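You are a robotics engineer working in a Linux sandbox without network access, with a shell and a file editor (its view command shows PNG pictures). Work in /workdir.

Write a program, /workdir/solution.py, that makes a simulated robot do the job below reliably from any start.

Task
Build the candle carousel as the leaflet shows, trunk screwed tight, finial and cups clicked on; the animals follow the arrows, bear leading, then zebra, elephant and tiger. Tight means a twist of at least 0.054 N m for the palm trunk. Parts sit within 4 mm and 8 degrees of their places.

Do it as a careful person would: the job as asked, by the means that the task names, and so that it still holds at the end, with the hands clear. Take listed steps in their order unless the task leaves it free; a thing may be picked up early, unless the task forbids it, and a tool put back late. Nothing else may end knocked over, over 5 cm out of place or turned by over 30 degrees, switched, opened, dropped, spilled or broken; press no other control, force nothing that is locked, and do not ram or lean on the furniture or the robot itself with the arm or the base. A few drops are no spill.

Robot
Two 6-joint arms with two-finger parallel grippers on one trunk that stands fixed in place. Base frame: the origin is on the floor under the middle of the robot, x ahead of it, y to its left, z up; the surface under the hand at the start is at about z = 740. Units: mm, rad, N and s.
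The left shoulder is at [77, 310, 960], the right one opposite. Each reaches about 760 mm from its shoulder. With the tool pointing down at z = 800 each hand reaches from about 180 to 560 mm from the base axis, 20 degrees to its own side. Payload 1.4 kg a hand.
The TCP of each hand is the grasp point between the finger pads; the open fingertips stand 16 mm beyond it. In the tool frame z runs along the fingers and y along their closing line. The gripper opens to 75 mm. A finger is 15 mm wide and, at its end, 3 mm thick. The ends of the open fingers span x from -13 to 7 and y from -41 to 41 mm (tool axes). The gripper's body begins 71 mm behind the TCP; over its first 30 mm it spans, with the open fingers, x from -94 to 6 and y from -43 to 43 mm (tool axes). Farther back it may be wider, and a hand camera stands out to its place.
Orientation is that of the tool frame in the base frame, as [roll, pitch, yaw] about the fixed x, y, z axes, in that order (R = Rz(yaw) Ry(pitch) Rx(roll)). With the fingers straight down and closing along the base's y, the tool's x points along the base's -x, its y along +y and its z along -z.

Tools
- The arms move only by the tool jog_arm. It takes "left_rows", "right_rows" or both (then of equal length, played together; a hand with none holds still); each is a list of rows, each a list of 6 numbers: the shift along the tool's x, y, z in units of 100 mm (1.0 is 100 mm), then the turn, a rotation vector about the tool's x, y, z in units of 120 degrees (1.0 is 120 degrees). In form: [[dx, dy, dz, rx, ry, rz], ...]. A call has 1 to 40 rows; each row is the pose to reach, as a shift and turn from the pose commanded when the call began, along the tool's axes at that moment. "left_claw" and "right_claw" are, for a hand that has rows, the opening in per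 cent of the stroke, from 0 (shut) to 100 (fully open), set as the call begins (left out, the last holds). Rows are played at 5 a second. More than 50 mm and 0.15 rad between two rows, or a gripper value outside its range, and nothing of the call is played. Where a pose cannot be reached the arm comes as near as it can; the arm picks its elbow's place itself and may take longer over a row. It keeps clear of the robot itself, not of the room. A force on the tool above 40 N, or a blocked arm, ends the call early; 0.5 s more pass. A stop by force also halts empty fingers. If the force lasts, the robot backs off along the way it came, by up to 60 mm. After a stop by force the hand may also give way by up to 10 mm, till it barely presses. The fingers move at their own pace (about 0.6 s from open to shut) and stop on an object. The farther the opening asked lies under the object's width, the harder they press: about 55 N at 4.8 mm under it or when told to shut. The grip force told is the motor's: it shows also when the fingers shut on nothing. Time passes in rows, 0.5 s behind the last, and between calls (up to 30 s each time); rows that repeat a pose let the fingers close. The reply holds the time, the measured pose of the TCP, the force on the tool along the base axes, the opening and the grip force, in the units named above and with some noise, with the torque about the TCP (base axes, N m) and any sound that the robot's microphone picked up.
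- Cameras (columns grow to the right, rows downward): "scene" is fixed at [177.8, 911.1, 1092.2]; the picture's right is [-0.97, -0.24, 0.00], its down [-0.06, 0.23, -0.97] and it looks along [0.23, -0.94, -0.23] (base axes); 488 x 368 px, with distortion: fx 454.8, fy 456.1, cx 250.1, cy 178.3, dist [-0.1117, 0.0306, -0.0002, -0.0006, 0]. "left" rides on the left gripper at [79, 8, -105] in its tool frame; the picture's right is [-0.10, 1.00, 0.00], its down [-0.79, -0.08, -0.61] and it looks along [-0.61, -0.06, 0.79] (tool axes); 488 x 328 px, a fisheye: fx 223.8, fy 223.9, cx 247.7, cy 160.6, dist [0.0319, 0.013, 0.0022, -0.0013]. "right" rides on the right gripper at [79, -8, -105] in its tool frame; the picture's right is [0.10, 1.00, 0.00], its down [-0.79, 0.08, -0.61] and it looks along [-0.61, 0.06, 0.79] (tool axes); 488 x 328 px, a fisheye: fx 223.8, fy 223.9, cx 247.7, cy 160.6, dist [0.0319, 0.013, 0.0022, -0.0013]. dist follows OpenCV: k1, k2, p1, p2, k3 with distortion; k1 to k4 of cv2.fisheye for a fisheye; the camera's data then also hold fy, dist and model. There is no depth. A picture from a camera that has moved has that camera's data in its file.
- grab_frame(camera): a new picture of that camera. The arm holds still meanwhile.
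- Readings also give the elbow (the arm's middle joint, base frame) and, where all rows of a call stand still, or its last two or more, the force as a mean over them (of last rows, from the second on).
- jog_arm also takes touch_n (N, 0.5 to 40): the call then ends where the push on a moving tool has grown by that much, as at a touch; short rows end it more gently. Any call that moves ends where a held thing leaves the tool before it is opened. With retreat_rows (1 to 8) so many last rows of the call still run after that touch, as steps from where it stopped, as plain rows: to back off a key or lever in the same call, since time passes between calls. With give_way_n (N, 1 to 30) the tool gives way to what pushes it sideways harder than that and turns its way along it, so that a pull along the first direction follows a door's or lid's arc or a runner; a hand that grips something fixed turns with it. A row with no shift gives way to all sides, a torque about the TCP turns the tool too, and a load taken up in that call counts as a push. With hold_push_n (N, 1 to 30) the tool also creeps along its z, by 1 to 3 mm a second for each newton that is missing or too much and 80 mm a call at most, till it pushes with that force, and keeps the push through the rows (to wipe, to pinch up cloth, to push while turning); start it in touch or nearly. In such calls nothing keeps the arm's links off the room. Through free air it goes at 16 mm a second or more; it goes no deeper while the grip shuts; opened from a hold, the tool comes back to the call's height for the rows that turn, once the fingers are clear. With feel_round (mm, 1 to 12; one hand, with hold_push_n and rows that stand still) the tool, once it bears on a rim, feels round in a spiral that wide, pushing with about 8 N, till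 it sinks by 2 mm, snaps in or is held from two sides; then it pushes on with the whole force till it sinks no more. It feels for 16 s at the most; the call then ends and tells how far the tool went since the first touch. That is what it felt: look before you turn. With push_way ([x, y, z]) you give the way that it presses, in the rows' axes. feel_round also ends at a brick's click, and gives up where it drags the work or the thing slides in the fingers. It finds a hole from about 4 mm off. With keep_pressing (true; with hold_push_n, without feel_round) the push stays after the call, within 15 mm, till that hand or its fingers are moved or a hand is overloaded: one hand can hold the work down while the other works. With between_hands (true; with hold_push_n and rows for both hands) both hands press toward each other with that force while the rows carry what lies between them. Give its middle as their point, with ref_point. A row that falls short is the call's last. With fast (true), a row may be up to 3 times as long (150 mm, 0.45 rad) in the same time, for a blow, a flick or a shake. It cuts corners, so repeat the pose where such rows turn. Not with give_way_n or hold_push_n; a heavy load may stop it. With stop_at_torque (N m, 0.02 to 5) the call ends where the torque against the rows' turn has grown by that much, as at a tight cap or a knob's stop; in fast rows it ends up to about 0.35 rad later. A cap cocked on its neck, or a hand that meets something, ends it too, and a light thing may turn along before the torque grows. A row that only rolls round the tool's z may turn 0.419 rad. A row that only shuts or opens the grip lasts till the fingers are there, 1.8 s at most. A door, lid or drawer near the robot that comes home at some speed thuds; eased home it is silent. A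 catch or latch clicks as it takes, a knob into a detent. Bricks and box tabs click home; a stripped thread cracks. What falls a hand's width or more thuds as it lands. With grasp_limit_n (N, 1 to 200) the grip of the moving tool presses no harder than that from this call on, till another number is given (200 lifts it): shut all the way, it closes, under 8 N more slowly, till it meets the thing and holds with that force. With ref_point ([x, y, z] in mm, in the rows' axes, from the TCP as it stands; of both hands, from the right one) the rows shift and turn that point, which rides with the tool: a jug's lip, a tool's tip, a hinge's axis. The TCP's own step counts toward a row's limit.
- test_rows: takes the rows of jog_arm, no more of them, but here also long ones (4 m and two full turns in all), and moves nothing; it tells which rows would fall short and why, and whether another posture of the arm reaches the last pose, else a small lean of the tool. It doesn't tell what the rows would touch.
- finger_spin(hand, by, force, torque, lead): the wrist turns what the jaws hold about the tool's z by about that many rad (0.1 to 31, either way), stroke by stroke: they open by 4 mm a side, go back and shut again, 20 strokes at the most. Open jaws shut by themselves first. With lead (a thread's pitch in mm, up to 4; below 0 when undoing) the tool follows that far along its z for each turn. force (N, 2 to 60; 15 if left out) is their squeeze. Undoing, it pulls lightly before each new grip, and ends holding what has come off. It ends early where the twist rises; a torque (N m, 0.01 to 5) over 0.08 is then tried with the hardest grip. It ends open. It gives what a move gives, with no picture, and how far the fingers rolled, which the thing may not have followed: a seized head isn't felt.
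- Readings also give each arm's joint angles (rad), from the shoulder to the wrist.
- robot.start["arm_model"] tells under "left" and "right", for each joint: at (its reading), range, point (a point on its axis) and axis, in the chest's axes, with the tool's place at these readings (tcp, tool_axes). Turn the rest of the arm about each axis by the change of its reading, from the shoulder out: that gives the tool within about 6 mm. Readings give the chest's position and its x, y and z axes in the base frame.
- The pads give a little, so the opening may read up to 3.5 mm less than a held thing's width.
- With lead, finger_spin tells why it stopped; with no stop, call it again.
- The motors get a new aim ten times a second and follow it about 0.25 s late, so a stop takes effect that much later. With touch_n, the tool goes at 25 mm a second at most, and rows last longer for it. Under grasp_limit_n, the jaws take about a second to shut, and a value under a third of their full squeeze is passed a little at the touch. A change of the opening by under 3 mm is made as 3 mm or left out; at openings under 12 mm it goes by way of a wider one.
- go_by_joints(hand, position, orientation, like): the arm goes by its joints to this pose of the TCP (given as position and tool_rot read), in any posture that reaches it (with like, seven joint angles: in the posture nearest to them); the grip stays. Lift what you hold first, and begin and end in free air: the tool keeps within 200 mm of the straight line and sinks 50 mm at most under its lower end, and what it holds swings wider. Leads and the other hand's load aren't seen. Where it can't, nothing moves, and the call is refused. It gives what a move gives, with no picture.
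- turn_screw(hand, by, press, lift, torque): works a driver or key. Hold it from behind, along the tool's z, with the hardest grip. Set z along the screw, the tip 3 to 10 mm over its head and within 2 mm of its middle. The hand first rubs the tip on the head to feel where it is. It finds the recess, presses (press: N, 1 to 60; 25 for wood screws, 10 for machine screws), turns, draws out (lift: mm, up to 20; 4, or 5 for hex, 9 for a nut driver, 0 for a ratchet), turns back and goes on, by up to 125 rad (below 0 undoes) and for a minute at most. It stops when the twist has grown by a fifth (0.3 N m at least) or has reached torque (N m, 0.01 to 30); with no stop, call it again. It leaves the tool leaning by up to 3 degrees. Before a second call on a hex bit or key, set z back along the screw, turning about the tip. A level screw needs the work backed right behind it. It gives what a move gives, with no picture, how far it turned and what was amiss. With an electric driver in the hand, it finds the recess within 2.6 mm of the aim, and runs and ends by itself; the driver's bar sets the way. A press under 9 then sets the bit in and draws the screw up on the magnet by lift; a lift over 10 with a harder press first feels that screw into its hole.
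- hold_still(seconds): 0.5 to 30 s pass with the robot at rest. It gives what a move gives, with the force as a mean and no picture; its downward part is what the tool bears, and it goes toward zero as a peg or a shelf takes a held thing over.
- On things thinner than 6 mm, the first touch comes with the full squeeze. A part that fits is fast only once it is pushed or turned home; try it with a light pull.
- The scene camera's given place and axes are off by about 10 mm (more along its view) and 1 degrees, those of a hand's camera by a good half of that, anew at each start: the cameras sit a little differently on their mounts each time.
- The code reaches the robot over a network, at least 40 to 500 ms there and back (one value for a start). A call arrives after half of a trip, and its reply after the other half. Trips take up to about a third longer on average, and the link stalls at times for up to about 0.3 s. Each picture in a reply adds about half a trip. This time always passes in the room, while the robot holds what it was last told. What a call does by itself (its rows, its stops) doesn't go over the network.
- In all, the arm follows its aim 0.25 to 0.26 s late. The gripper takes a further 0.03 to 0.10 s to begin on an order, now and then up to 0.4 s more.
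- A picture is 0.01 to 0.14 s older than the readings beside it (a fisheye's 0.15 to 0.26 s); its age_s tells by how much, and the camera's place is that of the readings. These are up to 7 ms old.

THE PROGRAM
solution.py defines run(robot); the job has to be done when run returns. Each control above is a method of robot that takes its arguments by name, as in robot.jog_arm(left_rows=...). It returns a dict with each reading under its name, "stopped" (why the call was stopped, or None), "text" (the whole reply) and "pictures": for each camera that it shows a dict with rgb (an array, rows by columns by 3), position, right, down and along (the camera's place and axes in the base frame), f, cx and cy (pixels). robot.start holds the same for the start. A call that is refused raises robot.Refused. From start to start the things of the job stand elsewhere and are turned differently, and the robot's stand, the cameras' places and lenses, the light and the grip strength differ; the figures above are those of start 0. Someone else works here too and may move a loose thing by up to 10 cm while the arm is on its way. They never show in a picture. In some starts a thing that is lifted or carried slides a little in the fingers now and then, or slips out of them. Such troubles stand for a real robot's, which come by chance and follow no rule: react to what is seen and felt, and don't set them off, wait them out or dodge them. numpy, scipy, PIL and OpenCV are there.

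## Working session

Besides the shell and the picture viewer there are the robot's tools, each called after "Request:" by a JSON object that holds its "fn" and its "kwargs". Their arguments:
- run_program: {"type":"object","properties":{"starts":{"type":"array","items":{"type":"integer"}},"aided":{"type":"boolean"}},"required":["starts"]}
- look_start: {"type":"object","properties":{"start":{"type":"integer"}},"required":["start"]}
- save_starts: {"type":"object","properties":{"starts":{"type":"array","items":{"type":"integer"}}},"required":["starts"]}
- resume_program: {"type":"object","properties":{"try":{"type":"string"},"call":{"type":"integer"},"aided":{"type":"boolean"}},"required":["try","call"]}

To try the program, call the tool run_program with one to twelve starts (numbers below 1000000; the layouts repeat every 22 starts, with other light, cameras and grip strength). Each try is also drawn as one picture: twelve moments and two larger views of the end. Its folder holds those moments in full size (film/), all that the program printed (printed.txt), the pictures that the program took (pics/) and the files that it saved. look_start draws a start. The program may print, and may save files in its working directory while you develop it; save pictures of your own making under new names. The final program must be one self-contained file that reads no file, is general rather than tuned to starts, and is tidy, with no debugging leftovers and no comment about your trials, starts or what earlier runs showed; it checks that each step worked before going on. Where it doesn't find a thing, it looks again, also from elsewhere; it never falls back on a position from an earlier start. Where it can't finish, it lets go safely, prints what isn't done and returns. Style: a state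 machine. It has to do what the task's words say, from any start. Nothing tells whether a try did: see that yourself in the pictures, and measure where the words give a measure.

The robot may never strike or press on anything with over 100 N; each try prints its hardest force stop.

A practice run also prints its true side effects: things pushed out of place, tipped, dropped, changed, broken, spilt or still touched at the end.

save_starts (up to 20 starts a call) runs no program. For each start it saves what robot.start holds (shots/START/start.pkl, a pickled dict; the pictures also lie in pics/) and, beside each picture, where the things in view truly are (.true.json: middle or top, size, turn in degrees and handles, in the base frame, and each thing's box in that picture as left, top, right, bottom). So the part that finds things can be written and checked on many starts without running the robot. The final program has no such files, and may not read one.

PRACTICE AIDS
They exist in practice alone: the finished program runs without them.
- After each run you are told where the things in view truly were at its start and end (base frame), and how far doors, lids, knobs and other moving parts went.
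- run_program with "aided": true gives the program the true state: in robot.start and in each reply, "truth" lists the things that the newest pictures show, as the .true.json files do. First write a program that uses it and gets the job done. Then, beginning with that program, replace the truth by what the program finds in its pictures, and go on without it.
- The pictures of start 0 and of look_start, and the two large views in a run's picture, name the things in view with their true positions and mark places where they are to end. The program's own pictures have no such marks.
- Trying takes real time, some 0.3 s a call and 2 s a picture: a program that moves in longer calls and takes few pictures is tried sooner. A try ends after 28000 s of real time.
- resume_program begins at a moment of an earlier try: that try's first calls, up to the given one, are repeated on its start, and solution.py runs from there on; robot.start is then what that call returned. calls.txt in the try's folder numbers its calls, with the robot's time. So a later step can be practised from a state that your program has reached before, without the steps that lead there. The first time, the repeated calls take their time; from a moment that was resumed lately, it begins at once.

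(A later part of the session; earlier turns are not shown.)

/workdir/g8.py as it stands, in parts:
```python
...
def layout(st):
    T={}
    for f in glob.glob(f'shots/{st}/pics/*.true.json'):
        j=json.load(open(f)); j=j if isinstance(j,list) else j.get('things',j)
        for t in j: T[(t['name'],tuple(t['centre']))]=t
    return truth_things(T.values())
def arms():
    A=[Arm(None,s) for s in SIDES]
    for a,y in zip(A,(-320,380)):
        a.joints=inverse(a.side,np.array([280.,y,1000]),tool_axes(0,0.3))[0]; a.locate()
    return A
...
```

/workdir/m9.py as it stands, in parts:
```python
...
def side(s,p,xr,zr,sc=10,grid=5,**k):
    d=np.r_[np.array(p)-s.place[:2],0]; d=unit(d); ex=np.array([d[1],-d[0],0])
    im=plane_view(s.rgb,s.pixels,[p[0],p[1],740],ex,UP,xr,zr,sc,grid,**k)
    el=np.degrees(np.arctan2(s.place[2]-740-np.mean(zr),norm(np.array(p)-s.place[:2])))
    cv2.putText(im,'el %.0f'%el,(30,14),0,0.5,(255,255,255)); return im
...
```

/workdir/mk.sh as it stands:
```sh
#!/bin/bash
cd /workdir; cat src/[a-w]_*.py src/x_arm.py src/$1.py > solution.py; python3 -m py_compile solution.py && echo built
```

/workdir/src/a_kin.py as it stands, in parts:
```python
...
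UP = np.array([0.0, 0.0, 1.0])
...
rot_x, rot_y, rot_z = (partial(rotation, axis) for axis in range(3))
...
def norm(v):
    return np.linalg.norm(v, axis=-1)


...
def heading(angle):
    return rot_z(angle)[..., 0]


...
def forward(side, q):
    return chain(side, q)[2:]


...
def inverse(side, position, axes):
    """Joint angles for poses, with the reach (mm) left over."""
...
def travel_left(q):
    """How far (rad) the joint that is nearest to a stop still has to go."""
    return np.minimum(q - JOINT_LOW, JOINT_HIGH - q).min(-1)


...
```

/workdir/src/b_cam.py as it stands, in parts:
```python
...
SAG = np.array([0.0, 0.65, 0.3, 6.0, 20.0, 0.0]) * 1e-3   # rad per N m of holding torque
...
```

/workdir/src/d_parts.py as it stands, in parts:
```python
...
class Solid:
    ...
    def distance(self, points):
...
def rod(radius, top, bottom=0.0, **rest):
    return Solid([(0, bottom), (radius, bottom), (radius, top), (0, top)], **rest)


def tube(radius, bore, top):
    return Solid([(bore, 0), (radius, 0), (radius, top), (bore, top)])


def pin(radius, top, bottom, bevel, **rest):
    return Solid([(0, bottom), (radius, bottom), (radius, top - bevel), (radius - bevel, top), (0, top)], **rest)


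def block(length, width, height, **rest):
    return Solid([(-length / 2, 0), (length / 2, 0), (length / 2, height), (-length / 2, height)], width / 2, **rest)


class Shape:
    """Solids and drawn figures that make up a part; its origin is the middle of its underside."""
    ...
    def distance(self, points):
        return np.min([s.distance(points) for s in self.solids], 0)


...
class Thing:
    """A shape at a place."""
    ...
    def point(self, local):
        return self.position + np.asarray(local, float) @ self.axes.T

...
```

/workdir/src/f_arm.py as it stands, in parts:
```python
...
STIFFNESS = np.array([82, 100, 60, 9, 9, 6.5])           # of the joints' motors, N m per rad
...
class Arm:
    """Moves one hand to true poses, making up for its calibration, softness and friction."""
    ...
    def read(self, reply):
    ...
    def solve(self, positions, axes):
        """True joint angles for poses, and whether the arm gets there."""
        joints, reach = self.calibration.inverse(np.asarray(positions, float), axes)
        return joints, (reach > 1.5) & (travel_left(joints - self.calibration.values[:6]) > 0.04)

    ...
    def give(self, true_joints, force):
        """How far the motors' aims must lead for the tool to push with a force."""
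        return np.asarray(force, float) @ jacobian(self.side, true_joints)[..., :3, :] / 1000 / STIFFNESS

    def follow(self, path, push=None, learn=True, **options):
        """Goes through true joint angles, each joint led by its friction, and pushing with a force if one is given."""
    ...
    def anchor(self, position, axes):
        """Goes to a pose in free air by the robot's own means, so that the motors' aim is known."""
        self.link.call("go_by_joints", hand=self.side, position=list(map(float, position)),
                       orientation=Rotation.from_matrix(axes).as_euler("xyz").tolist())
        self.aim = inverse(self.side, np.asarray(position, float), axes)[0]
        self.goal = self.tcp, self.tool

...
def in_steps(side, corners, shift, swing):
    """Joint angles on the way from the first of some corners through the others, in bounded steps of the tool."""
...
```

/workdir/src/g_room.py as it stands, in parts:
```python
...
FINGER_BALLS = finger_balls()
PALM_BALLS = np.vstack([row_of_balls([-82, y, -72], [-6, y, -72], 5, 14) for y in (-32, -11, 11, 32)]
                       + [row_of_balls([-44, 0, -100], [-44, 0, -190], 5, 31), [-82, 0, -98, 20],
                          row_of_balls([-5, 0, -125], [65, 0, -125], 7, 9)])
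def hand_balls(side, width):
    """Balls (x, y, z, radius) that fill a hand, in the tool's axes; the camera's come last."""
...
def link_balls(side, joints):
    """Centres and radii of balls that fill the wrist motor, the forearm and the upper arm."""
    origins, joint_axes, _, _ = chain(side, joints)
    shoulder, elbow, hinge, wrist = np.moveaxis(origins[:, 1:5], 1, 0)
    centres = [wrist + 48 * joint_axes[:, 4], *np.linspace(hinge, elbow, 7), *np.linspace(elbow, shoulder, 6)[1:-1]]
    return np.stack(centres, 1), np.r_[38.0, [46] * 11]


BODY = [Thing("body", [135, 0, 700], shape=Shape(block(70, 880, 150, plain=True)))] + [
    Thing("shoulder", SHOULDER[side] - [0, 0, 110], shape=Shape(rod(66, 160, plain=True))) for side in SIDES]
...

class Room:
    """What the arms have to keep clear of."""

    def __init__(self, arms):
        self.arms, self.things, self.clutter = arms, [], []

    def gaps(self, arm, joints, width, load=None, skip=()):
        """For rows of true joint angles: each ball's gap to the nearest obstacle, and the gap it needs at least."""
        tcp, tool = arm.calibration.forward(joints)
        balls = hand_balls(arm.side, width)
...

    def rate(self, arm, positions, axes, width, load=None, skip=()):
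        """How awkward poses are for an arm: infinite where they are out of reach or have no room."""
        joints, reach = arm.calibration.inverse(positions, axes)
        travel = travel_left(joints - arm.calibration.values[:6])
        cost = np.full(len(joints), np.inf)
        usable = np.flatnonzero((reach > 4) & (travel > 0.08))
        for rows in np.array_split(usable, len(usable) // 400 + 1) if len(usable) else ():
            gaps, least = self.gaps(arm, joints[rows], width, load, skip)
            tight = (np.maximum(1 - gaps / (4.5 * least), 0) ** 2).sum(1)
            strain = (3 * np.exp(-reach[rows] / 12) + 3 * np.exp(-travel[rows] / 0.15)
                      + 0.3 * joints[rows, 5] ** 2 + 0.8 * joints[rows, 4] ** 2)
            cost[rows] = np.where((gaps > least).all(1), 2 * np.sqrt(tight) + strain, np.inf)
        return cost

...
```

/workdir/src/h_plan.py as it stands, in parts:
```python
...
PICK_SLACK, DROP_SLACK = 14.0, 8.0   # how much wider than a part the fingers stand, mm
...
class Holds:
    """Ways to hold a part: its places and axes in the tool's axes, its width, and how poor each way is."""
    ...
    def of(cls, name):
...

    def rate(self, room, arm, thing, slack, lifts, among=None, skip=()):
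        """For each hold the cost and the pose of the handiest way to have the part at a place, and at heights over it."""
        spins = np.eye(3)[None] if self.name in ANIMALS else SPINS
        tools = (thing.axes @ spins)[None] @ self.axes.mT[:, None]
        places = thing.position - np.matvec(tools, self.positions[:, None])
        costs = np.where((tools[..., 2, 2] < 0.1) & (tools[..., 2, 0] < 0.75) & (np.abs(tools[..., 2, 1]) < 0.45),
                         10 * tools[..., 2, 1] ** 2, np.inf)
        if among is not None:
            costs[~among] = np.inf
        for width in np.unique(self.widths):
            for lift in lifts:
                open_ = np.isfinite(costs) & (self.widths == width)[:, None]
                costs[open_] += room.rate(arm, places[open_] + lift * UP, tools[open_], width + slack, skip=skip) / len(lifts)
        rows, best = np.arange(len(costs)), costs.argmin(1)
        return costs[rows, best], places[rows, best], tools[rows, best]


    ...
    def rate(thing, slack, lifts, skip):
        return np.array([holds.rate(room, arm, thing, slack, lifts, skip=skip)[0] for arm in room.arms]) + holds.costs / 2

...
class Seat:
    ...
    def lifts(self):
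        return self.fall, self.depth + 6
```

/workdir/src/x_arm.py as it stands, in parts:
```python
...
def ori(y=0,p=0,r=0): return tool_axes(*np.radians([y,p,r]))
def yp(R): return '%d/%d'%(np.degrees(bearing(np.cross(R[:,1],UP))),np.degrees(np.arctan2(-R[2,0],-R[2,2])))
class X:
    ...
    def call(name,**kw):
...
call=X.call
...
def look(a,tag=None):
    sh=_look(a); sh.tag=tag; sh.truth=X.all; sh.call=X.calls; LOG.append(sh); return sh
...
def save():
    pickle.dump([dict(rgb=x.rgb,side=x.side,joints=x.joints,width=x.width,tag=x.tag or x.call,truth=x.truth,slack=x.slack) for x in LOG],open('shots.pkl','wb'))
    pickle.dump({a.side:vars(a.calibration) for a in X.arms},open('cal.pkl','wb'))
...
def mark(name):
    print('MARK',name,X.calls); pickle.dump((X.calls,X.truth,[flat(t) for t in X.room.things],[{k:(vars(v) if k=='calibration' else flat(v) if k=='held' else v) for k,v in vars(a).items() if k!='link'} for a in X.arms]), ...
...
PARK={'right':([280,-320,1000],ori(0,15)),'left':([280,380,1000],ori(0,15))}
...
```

```bash
cd /workdir; python3 - <<'EOF'
p='src/f_arm.py'; s=open(p).read()
s=s.replace('''[..., :3, :] / 1000 / STIFFNESS''','''[..., :3, :] / 1000 * (1 / STIFFNESS + SAG)''')
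open(p,'w').write(s)
p='src/g_room.py'; s=open(p).read()
s=s.replace('''Thing("body", [135, 0, 700], shape=Shape(block(70, 880, 150, plain=True)))''','''Thing("body", [65, 0, 450], shape=Shape(block(200, 880, 400, plain=True)))''')
s=s.replace('''    def rate(self, arm, positions, axes, width, load=None, skip=()):
        """How awkward poses are for an arm: infinite where they are out of reach or have no room."""
        joints, reach = arm.calibration.inverse(positions, axes)
        travel = travel_left(joints - arm.calibration.values[:6])
        cost = np.full(len(joints), np.inf)
        usable = np.flatnonzero((reach > 4) & (travel > 0.08))
''','''    def rate(self, arm, positions, axes, width, load=None, skip=(), push=0.0):
        """How awkward poses are for an arm: infinite where they are out of reach, have no room or cannot push so hard."""
        joints, reach = arm.calibration.inverse(positions, axes)
        travel = travel_left(joints - arm.calibration.values[:6])
        cost = np.where((reach > 4) & (travel > 0.08), 0.0, np.inf)
        if push:
            cost[np.isfinite(cost)] = wind_up(arm, joints[np.isfinite(cost)], push)
        usable = np.flatnonzero(np.isfinite(cost))
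''')
s=s.replace('''            cost[rows] = np.where((gaps''','''            cost[rows] += np.where((gaps''')
s=s.replace('''class Room:
''','''def wind_up(arm, joints, push):
    """How poor postures are for pushing down: the motors' aim must lead far, and yet be a pose that the robot takes."""
    aims = joints + arm.give(joints, -push * UP)
    tcp, tool = forward(arm.side, aims)
    balls = hand_balls(arm.side, 20)[-len(PALM_BALLS) - 4:]
    links, link_radii = link_balls(arm.side, aims)
    centres = np.concatenate([tcp[:, None], tcp[:, None] + balls[:, :3] @ tool.mT, links[:, :8]], 1)
    gaps = BODY[0].distance(centres.reshape(-1, 3), 80).reshape(centres.shape[:2]) - np.r_[55, balls[:, 3], link_radii[:8]]
    allowed = (gaps > 8).all(1) & (travel_left(aims - arm.calibration.values[:6]) > 0.05)
    return np.where(allowed, (norm(tcp - forward(arm.side, joints)[0]) / 160) ** 2, np.inf)


class Room:
''')
open(p,'w').write(s)
p='src/h_plan.py'; s=open(p).read()
s=s.replace("among=None, skip=()):","among=None, skip=(), push=0.0):")
s=s.replace('''width + slack, skip=skip) / len(lifts)''','''width + slack, skip=skip,
                                          push=push * (lift == lifts[0])) / len(lifts)''')
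open(p,'w').write(s)
EOF
cat > g15.py <<'EOF'
from g8 import *
FAN=Shape(tube(11,3.3,28),rod(66,13,plain=True),pin(3,38,28,1),rod(10,57,28))
def built(st):
    T=layout(st); B=[t for t in T if t.name=='base'][0]; o=[t for t in T if t.name in('rack','candle')]
    o+=[Thing('turntable',B.point([0,0,34])),Thing('animals',B.point([0,0,38]),shape=Shape(rod(50,46,plain=True))),Thing('trunk',B.point([0,0,68])),Thing('crown',B.point([0,0,138])),Thing('fan',B.point([0,0,160]),shape=FAN)]
    return B,o
if __name__=='__main__':
  az=np.arange(75,300,15); print('az      ',' '.join('%7d'%a for a in az))
  for st in (11,18,10,7,13,0,2,1,4,17):
    A=arms(); room=Room(A); B,o=built(st); room.things=[B]+o; t0=time.time()
    for name,z,lifts,push in(('cup',18,(0,15),0),('cup',18,(0,15),30),('candle',32,(5,22),0)):
      H=Holds.of(name)
      for a in A:
        row=[]
        for x in az:
            B.axes=rot_z(np.radians(x-45)); p=B.position+78*heading(np.radians(x))
            room.things=[B]+o+([Thing('cup',p+18*UP)] if name=='candle' else [])
            c,P,R=H.rate(room,a,Thing(name,p+z*UP),DROP_SLACK,lifts,push=push); k=(c+H.costs).argmin(); row.append('%4.1f/%-2d'%(c[k]+H.costs[k],abs(np.degrees(np.arctan2(-R[k][2,0],-R[k][2,2])))) if np.isfinite(c[k]) else '   -   ')
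        print('%2d'%st,name[:3],'%2d'%push,a.side[0],' '.join(row))
    print(B.position[:2],'%.0fs'%(time.time()-t0))
EOF
python3 g15.py
```

```text
az            75      90     105     120     135     150     165     180     195     210     225     240     255     270     285
11 cup  0 r  2.7/40  2.7/40  2.6/40  2.7/40  2.7/45  2.4/45  2.6/45  3.0/45  3.0/45  2.6/45  2.4/45  2.4/45  2.4/45  2.5/45  2.5/45
11 cup  0 l  3.4/40  3.3/40  3.1/40  2.0/55  1.7/55  1.9/55  2.5/59  3.6/59    -       -       -       -       -       -       -   
11 cup 30 r  3.1/40  3.0/40  3.0/40  3.0/40  3.0/40  2.7/45  3.0/45  3.5/45  3.3/45  2.9/45  2.6/45  2.7/45  2.7/45  2.8/45  2.8/45
11 cup 30 l  4.0/40  3.9/40  3.7/40  3.8/40  4.1/35  5.5/29    -       -       -       -       -       -       -       -       -   
11 can  0 r  0.9/20  1.0/20  1.0/25  0.9/25  0.9/25  0.9/25  1.0/25  1.2/25  1.5/29  1.5/35  1.2/29  1.0/20  0.8/20  0.7/20  0.8/20
11 can  0 l  1.8/25  1.2/65  0.8/59  0.7/59  0.7/59  0.7/59  0.9/65  1.3/70  2.0/70  2.7/75  3.3/75    -       -       -       -   
[ 383. -165.] 12s
18 cup  0 r  2.9/40  2.8/40  2.7/45  2.7/45  2.6/45  2.5/45  2.7/45  3.1/45  3.0/55  2.7/45  2.5/45  2.4/55  2.5/45  2.6/45  2.6/45
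18 cup  0 l    -     2.3/59  1.7/55  1.6/55  1.6/55  1.7/55  2.0/55  2.5/59  3.0/59  3.6/59  5.1/45  6.5/40    -       -       -   
18 cup 30 r  3.4/40  3.2/40  3.1/45  3.0/45  2.9/45  2.8/45  3.0/45  3.4/45  3.4/45  3.0/45  2.7/45  2.8/45  2.8/45  2.9/45  3.0/45
18 cup 30 l    -     4.2/55  3.1/55  3.5/55  4.0/35  5.0/29    -       -       -       -       -       -       -       -       -   
18 can  0 r  1.2/20  1.0/20  1.1/20  1.1/25  1.0/25  0.9/25  1.0/25  1.3/25  1.6/40  1.6/35  1.2/29  1.0/20  0.9/20  0.8/20  1.0/20
18 can  0 l  1.6/70  0.9/65  0.7/59  0.7/59  0.7/59  0.7/59  0.8/65  1.1/65  1.3/70  1.8/70  2.4/70  4.1/75    -       -       -   
[ 417. -148.] 12s
10 cup  0 r  3.2/40  2.9/40  2.9/40  2.8/40  2.9/40  2.7/55  2.3/55  2.1/55  2.2/55  2.2/55  2.2/55  2.2/55  2.5/55  2.7/45  2.7/45
10 cup  0 l  3.9/55  5.5/55  4.0/35  2.8/55  1.8/55  1.7/55  1.9/55  2.3/55  2.6/55  3.2/59  4.1/45  5.4/45    -       -       -   
10 cup 30 r  3.8/40  3.4/40  3.4/40  3.2/40  3.2/40  3.2/45  3.0/45  3.4/45  3.6/45  3.2/45  2.8/45  2.9/45  2.9/45  3.0/45  3.1/45
10 cup 30 l  4.5/55  6.0/55  4.6/35  3.9/40  3.9/29  4.6/29  6.9/35    -       -       -       -     6.8/40    -       -       -   
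10 can  0 r  1.5/29  1.2/20  1.1/20  1.2/25  1.1/25  1.0/25  1.0/25  1.2/55  1.2/55  1.2/55  1.2/55  1.1/25  0.9/20  0.9/20  1.1/25
10 can  0 l  1.9/25  1.5/20  1.0/65  0.7/59  0.7/59  0.7/59  0.8/65  1.0/65  1.2/70  1.7/70  2.2/70  3.5/75  5.3/75    -       -   
[ 433. -115.] 12s
 7 cup  0 r  3.8/35  3.9/40  3.4/40  2.9/40  2.8/45  2.7/55  2.2/55  2.0/55  1.8/55  1.7/55  1.8/55  2.0/55  2.3/55  2.8/45  2.8/45
 7 cup  0 l  3.4/55  2.8/55  2.5/59  1.7/55  1.6/55  1.6/55  1.8/55  2.2/55  2.5/55  3.0/55  3.7/59  4.6/45  5.2/45  6.6/45    -   
 7 cup 30 r  4.4/35  4.6/40  4.0/40  3.4/40  3.3/45  3.1/45  3.2/45  3.4/45  3.9/45  3.4/45  3.0/45  2.8/55  3.0/55  3.2/40  3.3/45
 7 cup 30 l  4.3/55  3.6/55  4.0/55  3.7/55  3.9/29  4.3/29  3.9/45  3.8/45  4.1/40  4.2/45  5.2/40  5.6/45  6.3/45  7.8/45    -   
 7 can  0 r  2.1/35  1.6/25  1.3/20  1.4/25  1.2/25  1.2/25  1.1/65  0.9/59  0.9/55  0.8/55  0.9/55  0.9/59  1.0/20  1.1/20  1.3/25
 7 can  0 l  1.8/25  1.5/55  0.8/65  0.7/59  0.7/59  0.7/59  0.8/59  1.0/65  1.1/70  1.6/70  2.0/70  2.7/70  4.1/75  6.5/40    -   
[461. -80.] 12s
13 cup  0 r  4.2/40  4.1/35  3.7/40  3.3/40  2.7/59  2.3/55  2.0/55  2.0/55  2.0/55  2.0/55  2.1/55  2.5/55  2.7/45  2.8/45  2.8/45
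13 cup  0 l  3.1/55  3.0/55  3.9/55  3.2/55  2.6/55  2.0/55  1.9/55  2.3/55  3.1/59    -       -       -       -       -       -   
13 cup 30 r  4.9/40  4.6/35  4.2/40  3.7/40  3.4/40  3.6/40  3.6/45  3.7/45  3.2/45  3.0/45  2.9/55  3.0/45  3.1/45  3.2/45  3.3/45
13 cup 30 l  4.4/55  4.3/55  5.0/55  4.9/55  4.6/50  4.9/55    -       -       -       -       -       -       -       -       -   
13 can  0 r  1.4/20  1.2/20  1.2/25  1.1/25  1.1/25  1.1/25  1.1/55  1.0/55  1.0/55  1.1/55  1.1/25  0.9/20  1.0/20  1.2/25  1.2/25
13 can  0 l  1.4/59  1.3/55  1.5/65  0.9/59  0.7/59  0.7/59  0.9/59  1.0/65  1.2/70  2.4/75  4.1/75    -       -       -       -   
[ 483. -215.] 10s
 0 cup  0 r  3.4/40  3.1/40  3.0/40  2.9/40  2.8/45  2.5/55  2.1/55  1.9/55  1.8/55  1.8/55  1.9/55  2.2/55  2.5/55  2.8/45  2.9/45
 0 cup  0 l  4.7/40  3.9/55  3.0/55  2.0/55  1.6/55  1.6/55  1.9/55  2.2/55  2.5/55  3.1/59  4.1/59    -       -       -       -   
 0 cup 30 r  4.0/40  3.7/40  3.5/40  3.4/40  3.2/45  3.1/45  3.3/45  3.6/45  3.6/45  3.2/45  3.0/45  2.8/55  3.1/55  3.2/45  3.4/45
 0 cup 30 l  5.6/40  4.8/40  4.3/40  4.0/55  3.3/55  4.7/45  4.4/45  4.9/45  5.3/45  6.1/45    -       -       -       -       -   
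 0 can  0 r  1.9/29  1.4/20  1.3/20  1.3/25  1.2/25  1.1/25  1.1/65  0.9/59  0.9/55  0.9/55  0.9/59  1.0/59  1.0/20  1.2/25  1.3/25
 0 can  0 l  1.5/65  1.0/65  0.8/59  0.7/59  0.7/59  0.7/59  0.8/59  1.0/65  1.1/70  1.6/70  2.2/70  3.7/75    -       -       -   
[ 485. -131.] 11s
 2 cup  0 r  3.7/40  3.3/40  3.2/40  3.0/40  2.6/55  2.2/55  1.9/55  1.7/55  1.7/55  1.8/55  2.0/55  2.4/55  2.8/55  2.9/45  3.0/45
 2 cup  0 l    -       -       -     3.0/59  1.8/55  1.6/55  1.9/55  2.3/55  2.9/59    -       -       -       -       -       -   
 2 cup 30 r  4.3/40  4.0/40  3.8/40  3.5/40  3.2/55  3.2/55  3.6/45  3.9/45  3.3/45  3.1/45  2.9/55  3.0/55  3.3/55  3.4/45  3.5/45
 2 cup 30 l    -       -       -     4.8/59  3.6/55  3.4/55  3.5/55  4.4/59  4.7/59    -       -       -       -       -       -   
 2 can  0 r  1.9/29  1.5/20  1.4/25  1.3/25  1.2/65  1.0/59  0.9/59  0.8/55  0.8/55  0.8/59  1.0/59  1.1/20  1.2/20  1.4/25  1.4/25
 2 can  0 l  4.1/70  2.1/65  1.4/65  0.7/59  0.7/59  0.7/59  0.8/65  1.0/65  1.1/70  1.8/70  3.3/75    -       -       -       -   
[ 524. -205.] 10s
 1 cup  0 r  4.1/40  3.6/40  3.4/40  3.3/40  2.8/55  2.4/55  2.0/55  1.8/55  1.6/55  1.6/55  1.8/55  2.1/55  2.4/55  2.9/55  3.2/45
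 1 cup  0 l    -     6.4/35  3.2/59  2.0/55  1.6/55  1.6/55  1.8/55  2.1/55  2.4/55  3.0/59  4.0/59    -       -       -       -   
 1 cup 30 r  5.0/40  4.4/40  4.1/40  3.9/55  3.4/55  3.1/55  3.3/55  3.8/45  3.7/40  3.2/55  2.9/55  2.9/55  3.2/55  3.5/55  3.8/45
 1 cup 30 l    -     7.3/35  5.1/59  3.6/55  3.3/55  3.2/55  4.1/55  3.5/55  3.7/55  4.3/59  5.4/59    -       -       -       -   
 1 can  0 r  2.9/40  2.3/29  1.9/20  1.7/25  1.3/70  1.1/65  0.9/65  0.7/59  0.7/59  0.7/59  0.8/59  0.9/59  1.1/65  1.4/25  1.6/25
 1 can  0 l  2.9/65  1.9/65  0.8/65  0.7/59  0.7/59  0.7/59  0.7/59  0.9/65  1.1/70  1.5/70  1.8/70  3.1/75  4.9/75    -       -   
[ 533. -115.] 9s
 4 cup  0 r  6.4/45  4.7/40  3.8/40  3.3/59  2.7/55  2.3/55  1.9/55  1.7/55  1.6/55  1.6/55  1.8/55  2.1/55  2.5/55  3.0/55  3.5/45
 4 cup  0 l    -       -     3.4/55  2.7/55  1.8/55  1.6/55  1.7/55  2.0/55  2.4/59  3.2/59  5.3/59    -       -       -       -   
 4 cup 30 r  7.5/45  5.6/40  4.7/40  4.1/59  3.4/55  3.1/55  3.0/55  3.4/55  3.5/59  2.9/55  3.0/55  3.0/55  3.3/55  3.6/55  4.3/59
 4 cup 30 l    -       -     5.2/55  4.3/55  3.6/55  3.3/55  3.4/55  3.4/55  3.8/55  4.7/59  6.8/59    -       -       -       -   
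 4 can  0 r  5.4/75  3.6/45  2.4/70  1.7/70  1.2/70  1.1/65  0.8/65  0.7/59  0.7/59  0.7/59  0.8/59  0.9/65  1.1/65  1.5/70  1.9/70
 4 can  0 l  2.7/65  1.5/65  0.9/59  0.7/59  0.7/59  0.7/59  0.7/59  0.9/59  1.0/65  1.4/70  2.0/70  3.6/75    -       -       -   
[ 573. -123.] 8s
17 cup  0 r    -     5.8/40  5.0/40  3.7/59  2.7/55  2.4/55  2.0/55  1.7/55  1.6/55  1.6/55  1.7/55  2.0/55  2.4/55  2.9/55  3.5/59
17 cup  0 l    -     4.0/55  4.8/55  3.5/55  2.1/55  1.5/55  1.7/55  2.0/55  2.3/55  2.8/59  4.0/59    -       -       -       -   
17 cup 30 r    -     6.9/40  6.0/40  4.7/59  3.5/55  3.2/55  3.1/55  2.9/55  3.2/55  3.0/55  3.0/55  3.0/55  3.3/55  3.6/55  4.3/59
17 cup 30 l    -     5.2/55  5.8/55  5.3/55  3.8/55  3.3/55  3.3/55  3.3/55  3.6/55  4.3/59  5.5/59    -       -       -       -   
17 can  0 r    -     4.4/65  2.6/65  1.8/70  1.3/70  1.1/65  0.8/65  0.7/59  0.7/59  0.7/59  0.7/59  0.9/59  1.0/65  1.4/70  1.8/70
17 can  0 l  3.5/55  2.1/55  1.7/65  0.9/65  0.7/59  0.7/59  0.7/59  0.8/59  1.0/65  1.3/70  1.7/70  3.0/75  4.9/75    -       -   
[584. -91.] 8s
```

```bash
cd /workdir; cat > g16.py <<'EOF'
from g15 import *
az=np.arange(-90,91,15); print('az      ',' '.join('%14d'%a for a in az))
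for st in (11,10,13,1,17):
    A=arms(); room=Room(A); B,o=built(st); room.things=[B]+o; t0=time.time()
    for name,z,lifts,push in(('cup',18,(0,15),30),('candle',32,(5,22),0)):
      H=Holds.of(name)
      for a in A:
        row=[]
        for x in az:
            B.axes=rot_z(np.radians(x-45)); p=B.position+78*heading(np.radians(x))
            room.things=[B]+o+([Thing('cup',p+18*UP)] if name=='candle' else [])
            c,P,R=H.rate(room,a,Thing(name,p+z*UP),DROP_SLACK,lifts,push=push); k=(c+H.costs).argmin()
            if np.isfinite(c[k]):
                g=room.gaps(a,a.solve(P[k],R[k])[0][None],26)[0][0]; n=len(FINGER_BALLS)*2
                row.append('%3.1f %7s %2d'%(c[k]+H.costs[k],yp(R[k]),g[n:].min()))
            else: row.append('      -       ')
        print('%2d'%st,name[:3],a.side[0],'|'.join(row))
    print(B.position[:2],'%.0fs'%(time.time()-t0))
EOF
python3 g16.py
```

```text
az                  -90            -75            -60            -45            -30            -15              0             15             30             45             60             75             90
11 cup r 2.8 -69/-45 20|2.8 -80/-45 20|2.9 -80/-45 17|3.1 -80/-45 14|3.4 -69/-45 12|3.9 -69/-45  7|3.7  80/-14  5|3.6 100/-25  7|3.5 110/-35  6|3.4 119/-40  8|3.2 119/-40 10|3.1 119/-40 11|3.0 119/-40 11
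11 cup l       -       |      -       |      -       |      -       |      -       |      -       |      -       |7.2  70/-45  9|5.9  70/-45 10|5.3 -109/55  6|4.4  59/-40  9|4.0  59/-40 11|3.9  50/-40 11
11 can r 0.7 -50/-20 15|0.8 -50/-20 14|0.9 -30/-14 11|1.0 -69/-25 17|1.1 -69/-25 17|1.2 -59/-25 18|1.9 -69/-40 20|2.5 -69/-40  9|2.4 119/-45 16|1.9 110/-35 20|1.1 100/-20 15|0.9 110/-20 15|1.0 119/-20 15
11 can l       -       |      -       |      -       |      -       |      -       |      -       |4.9 -109/75  3|4.2 -109/65  9|2.7 -109/65  9|1.9 -100/65  9|1.9 -109/59 20|1.8  59/-25 18|1.2  -50/65  9
[ 383. -165.] 7s
10 cup r 3.0 -69/-45 20|3.1 -80/-45 20|3.2 -80/-45 17|3.4 -80/-45 14|3.9 -80/-45  9|4.6 -80/-45  4|6.5 -90/-14  3|6.1 -69/-10  3|4.6 119/-25  7|4.0 130/-29  6|3.8 130/-40  9|3.8 140/-40 10|3.4 130/-40 11
10 cup l       -       |      -       |      -       |      -       |      -       |      -       |      -       |8.1  80/-45  6|7.0  80/-45  9|5.6  70/-40  8|4.8 -109/55  6|4.5 -109/55  6|6.0 -120/55  6
10 can r 0.9 -59/-20 15|1.1 -69/-25 18|1.2 -69/-25 18|1.3 -80/-25 17|1.4 -80/-25 18|1.9 -80/-35 20|2.4 -80/-45 20|2.8 -80/-45  7|3.0 130/-45 12|2.7 130/-45 17|2.1 130/-40 20|1.5 130/-29 20|1.2 130/-20 15
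10 can l       -       |      -       |      -       |      -       |      -       |      -       |      -       |4.8  80/-40 20|3.2 -100/65 11|2.2 -100/65  9|2.2 -100/55 12|1.9  70/-25 18|1.5  59/-20 15
[ 433. -115.] 7s
13 cup r 3.2 -90/-45 20|3.3 -100/-45 16|3.6 -100/-45 12|4.1 -100/-45  7|5.0 -100/-45  3|6.5 -100/-10  3|6.2 -90/-14  3|5.6 110/-29  8|4.4 119/-29  7|4.0 119/-35  5|4.7 130/-29  3|4.9 140/-40 10|4.6 130/-35  3
13 cup l       -       |      -       |      -       |      -       |      -       |      -       |      -       |      -       |      -       |      -       |6.2  -90/55  7|4.4  -90/55  9|4.3  -90/55 10
13 can r 1.2 -90/-25 18|1.2 -90/-25 18|1.4 -90/-25 17|1.5 -90/-25 18|2.0 -100/-40 20|2.8 -100/-45 20|3.3 -100/-45  7|3.7 110/-40 15|2.7 119/-45 16|2.2 119/-45 16|1.7 119/-35 20|1.4 110/-20 15|1.2 119/-20 15
13 can l       -       |      -       |      -       |      -       |      -       |      -       |      -       |      -       |4.9  -90/70  1|2.8  -90/65 11|1.8  -90/65  9|1.4  -90/59 20|1.3  -90/55 11
[ 483. -215.] 5s
 1 cup r 3.5   80/55 18|3.8 -90/-45 18|4.4 -100/-45 12|5.1 -100/-45  9|6.2 -100/-45  3|      -       |      -       |      -       |      -       |7.2 140/-45  7|5.6 140/-40  8|5.0 140/-40 10|4.4 140/-40 11
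 1 cup l       -       |      -       |      -       |      -       |      -       |      -       |      -       |      -       |      -       |      -       |      -       |      -       |7.3  80/-35  3
 1 can r 1.4 -90/-25 18|1.6 -90/-25 18|2.1 -100/-25 17|2.4 -100/-29 19|3.0 -100/-40 20|4.0 -100/-45 20|4.8 -100/-45  7|      -       |7.6 140/-45 10|4.3 140/-45 15|3.8 140/-45 20|2.9 140/-40 20|2.3 140/-29 20
 1 can l       -       |      -       |      -       |      -       |      -       |      -       |      -       |      -       |5.2  -80/70  0|      -       |4.6  -50/70  0|2.9  -50/65  8|1.9  -40/65 11
[ 533. -115.] 4s
17 cup r 3.6   80/55 18|4.3   80/59 11|5.6   80/59 10|      -       |      -       |      -       |      -       |      -       |      -       |      -       |      -       |      -       |6.9 150/-40 12
17 cup l       -       |      -       |      -       |      -       |      -       |      -       |      -       |      -       |      -       |      -       |      -       |      -       |5.2  -80/55  8
17 can r 1.4   50/70 14|1.8   59/70 14|2.4   70/70 14|3.8   70/75  3|5.7   80/75  3|      -       |      -       |      -       |      -       |      -       |      -       |      -       |4.4  -30/65 10
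17 can l       -       |      -       |      -       |      -       |      -       |      -       |      -       |      -       |      -       |      -       |      -       |3.5  -69/55  3|2.1  -80/55 10
[584. -91.] 4s
```

```bash
cd /workdir; cat > src/x_e31.py <<'EOF'
VIEWS=[(290,330,960,0,-12,0),(420,330,950,0,0,0),(550,320,950,0,22,0),(520,200,960,20,30,-25),(400,230,950,80,5,0),(300,130,950,30,-5,0),(430,110,960,25,8,20),(550,100,960,20,42,0),(420,170,950,-30,18,-15),(370,170,960,-70,5,10),(330,270,1000,0,30,25),(300,20,1000,35,25,-20),(400,0,980,60,35,0),(470,260,1090,0,35,0)]
def run(robot):
    X.robot=robot; X.arms=a,b=Arm(X,'right'),Arm(X,'left'); X.room=Room(X.arms); X.last=robot.start
    for x in X.arms: x.read(robot.start); x.anchor(*forward(x.side,x.joints))
    def swing(x,p,R): x.follow(in_steps(x.side,[x.true_joints,x.solve(p,R)[0]],44,0.13),learn=False)
    try:
        swing(b,[280,400,1000],ori(0,15))
        for x,sg in ((a,1),(b,-1)):
            for px,y,z,yaw,pitch,roll in VIEWS:
                swing(x,[px,-sg*y,z],ori(sg*yaw,pitch,sg*roll)); x.look('cal')
            swing(x,*PARK[x.side])
        call('hold_still',seconds=0.5); mark('toured')
    finally: save()
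EOF
./mk.sh x_e31
```

```text
built
```

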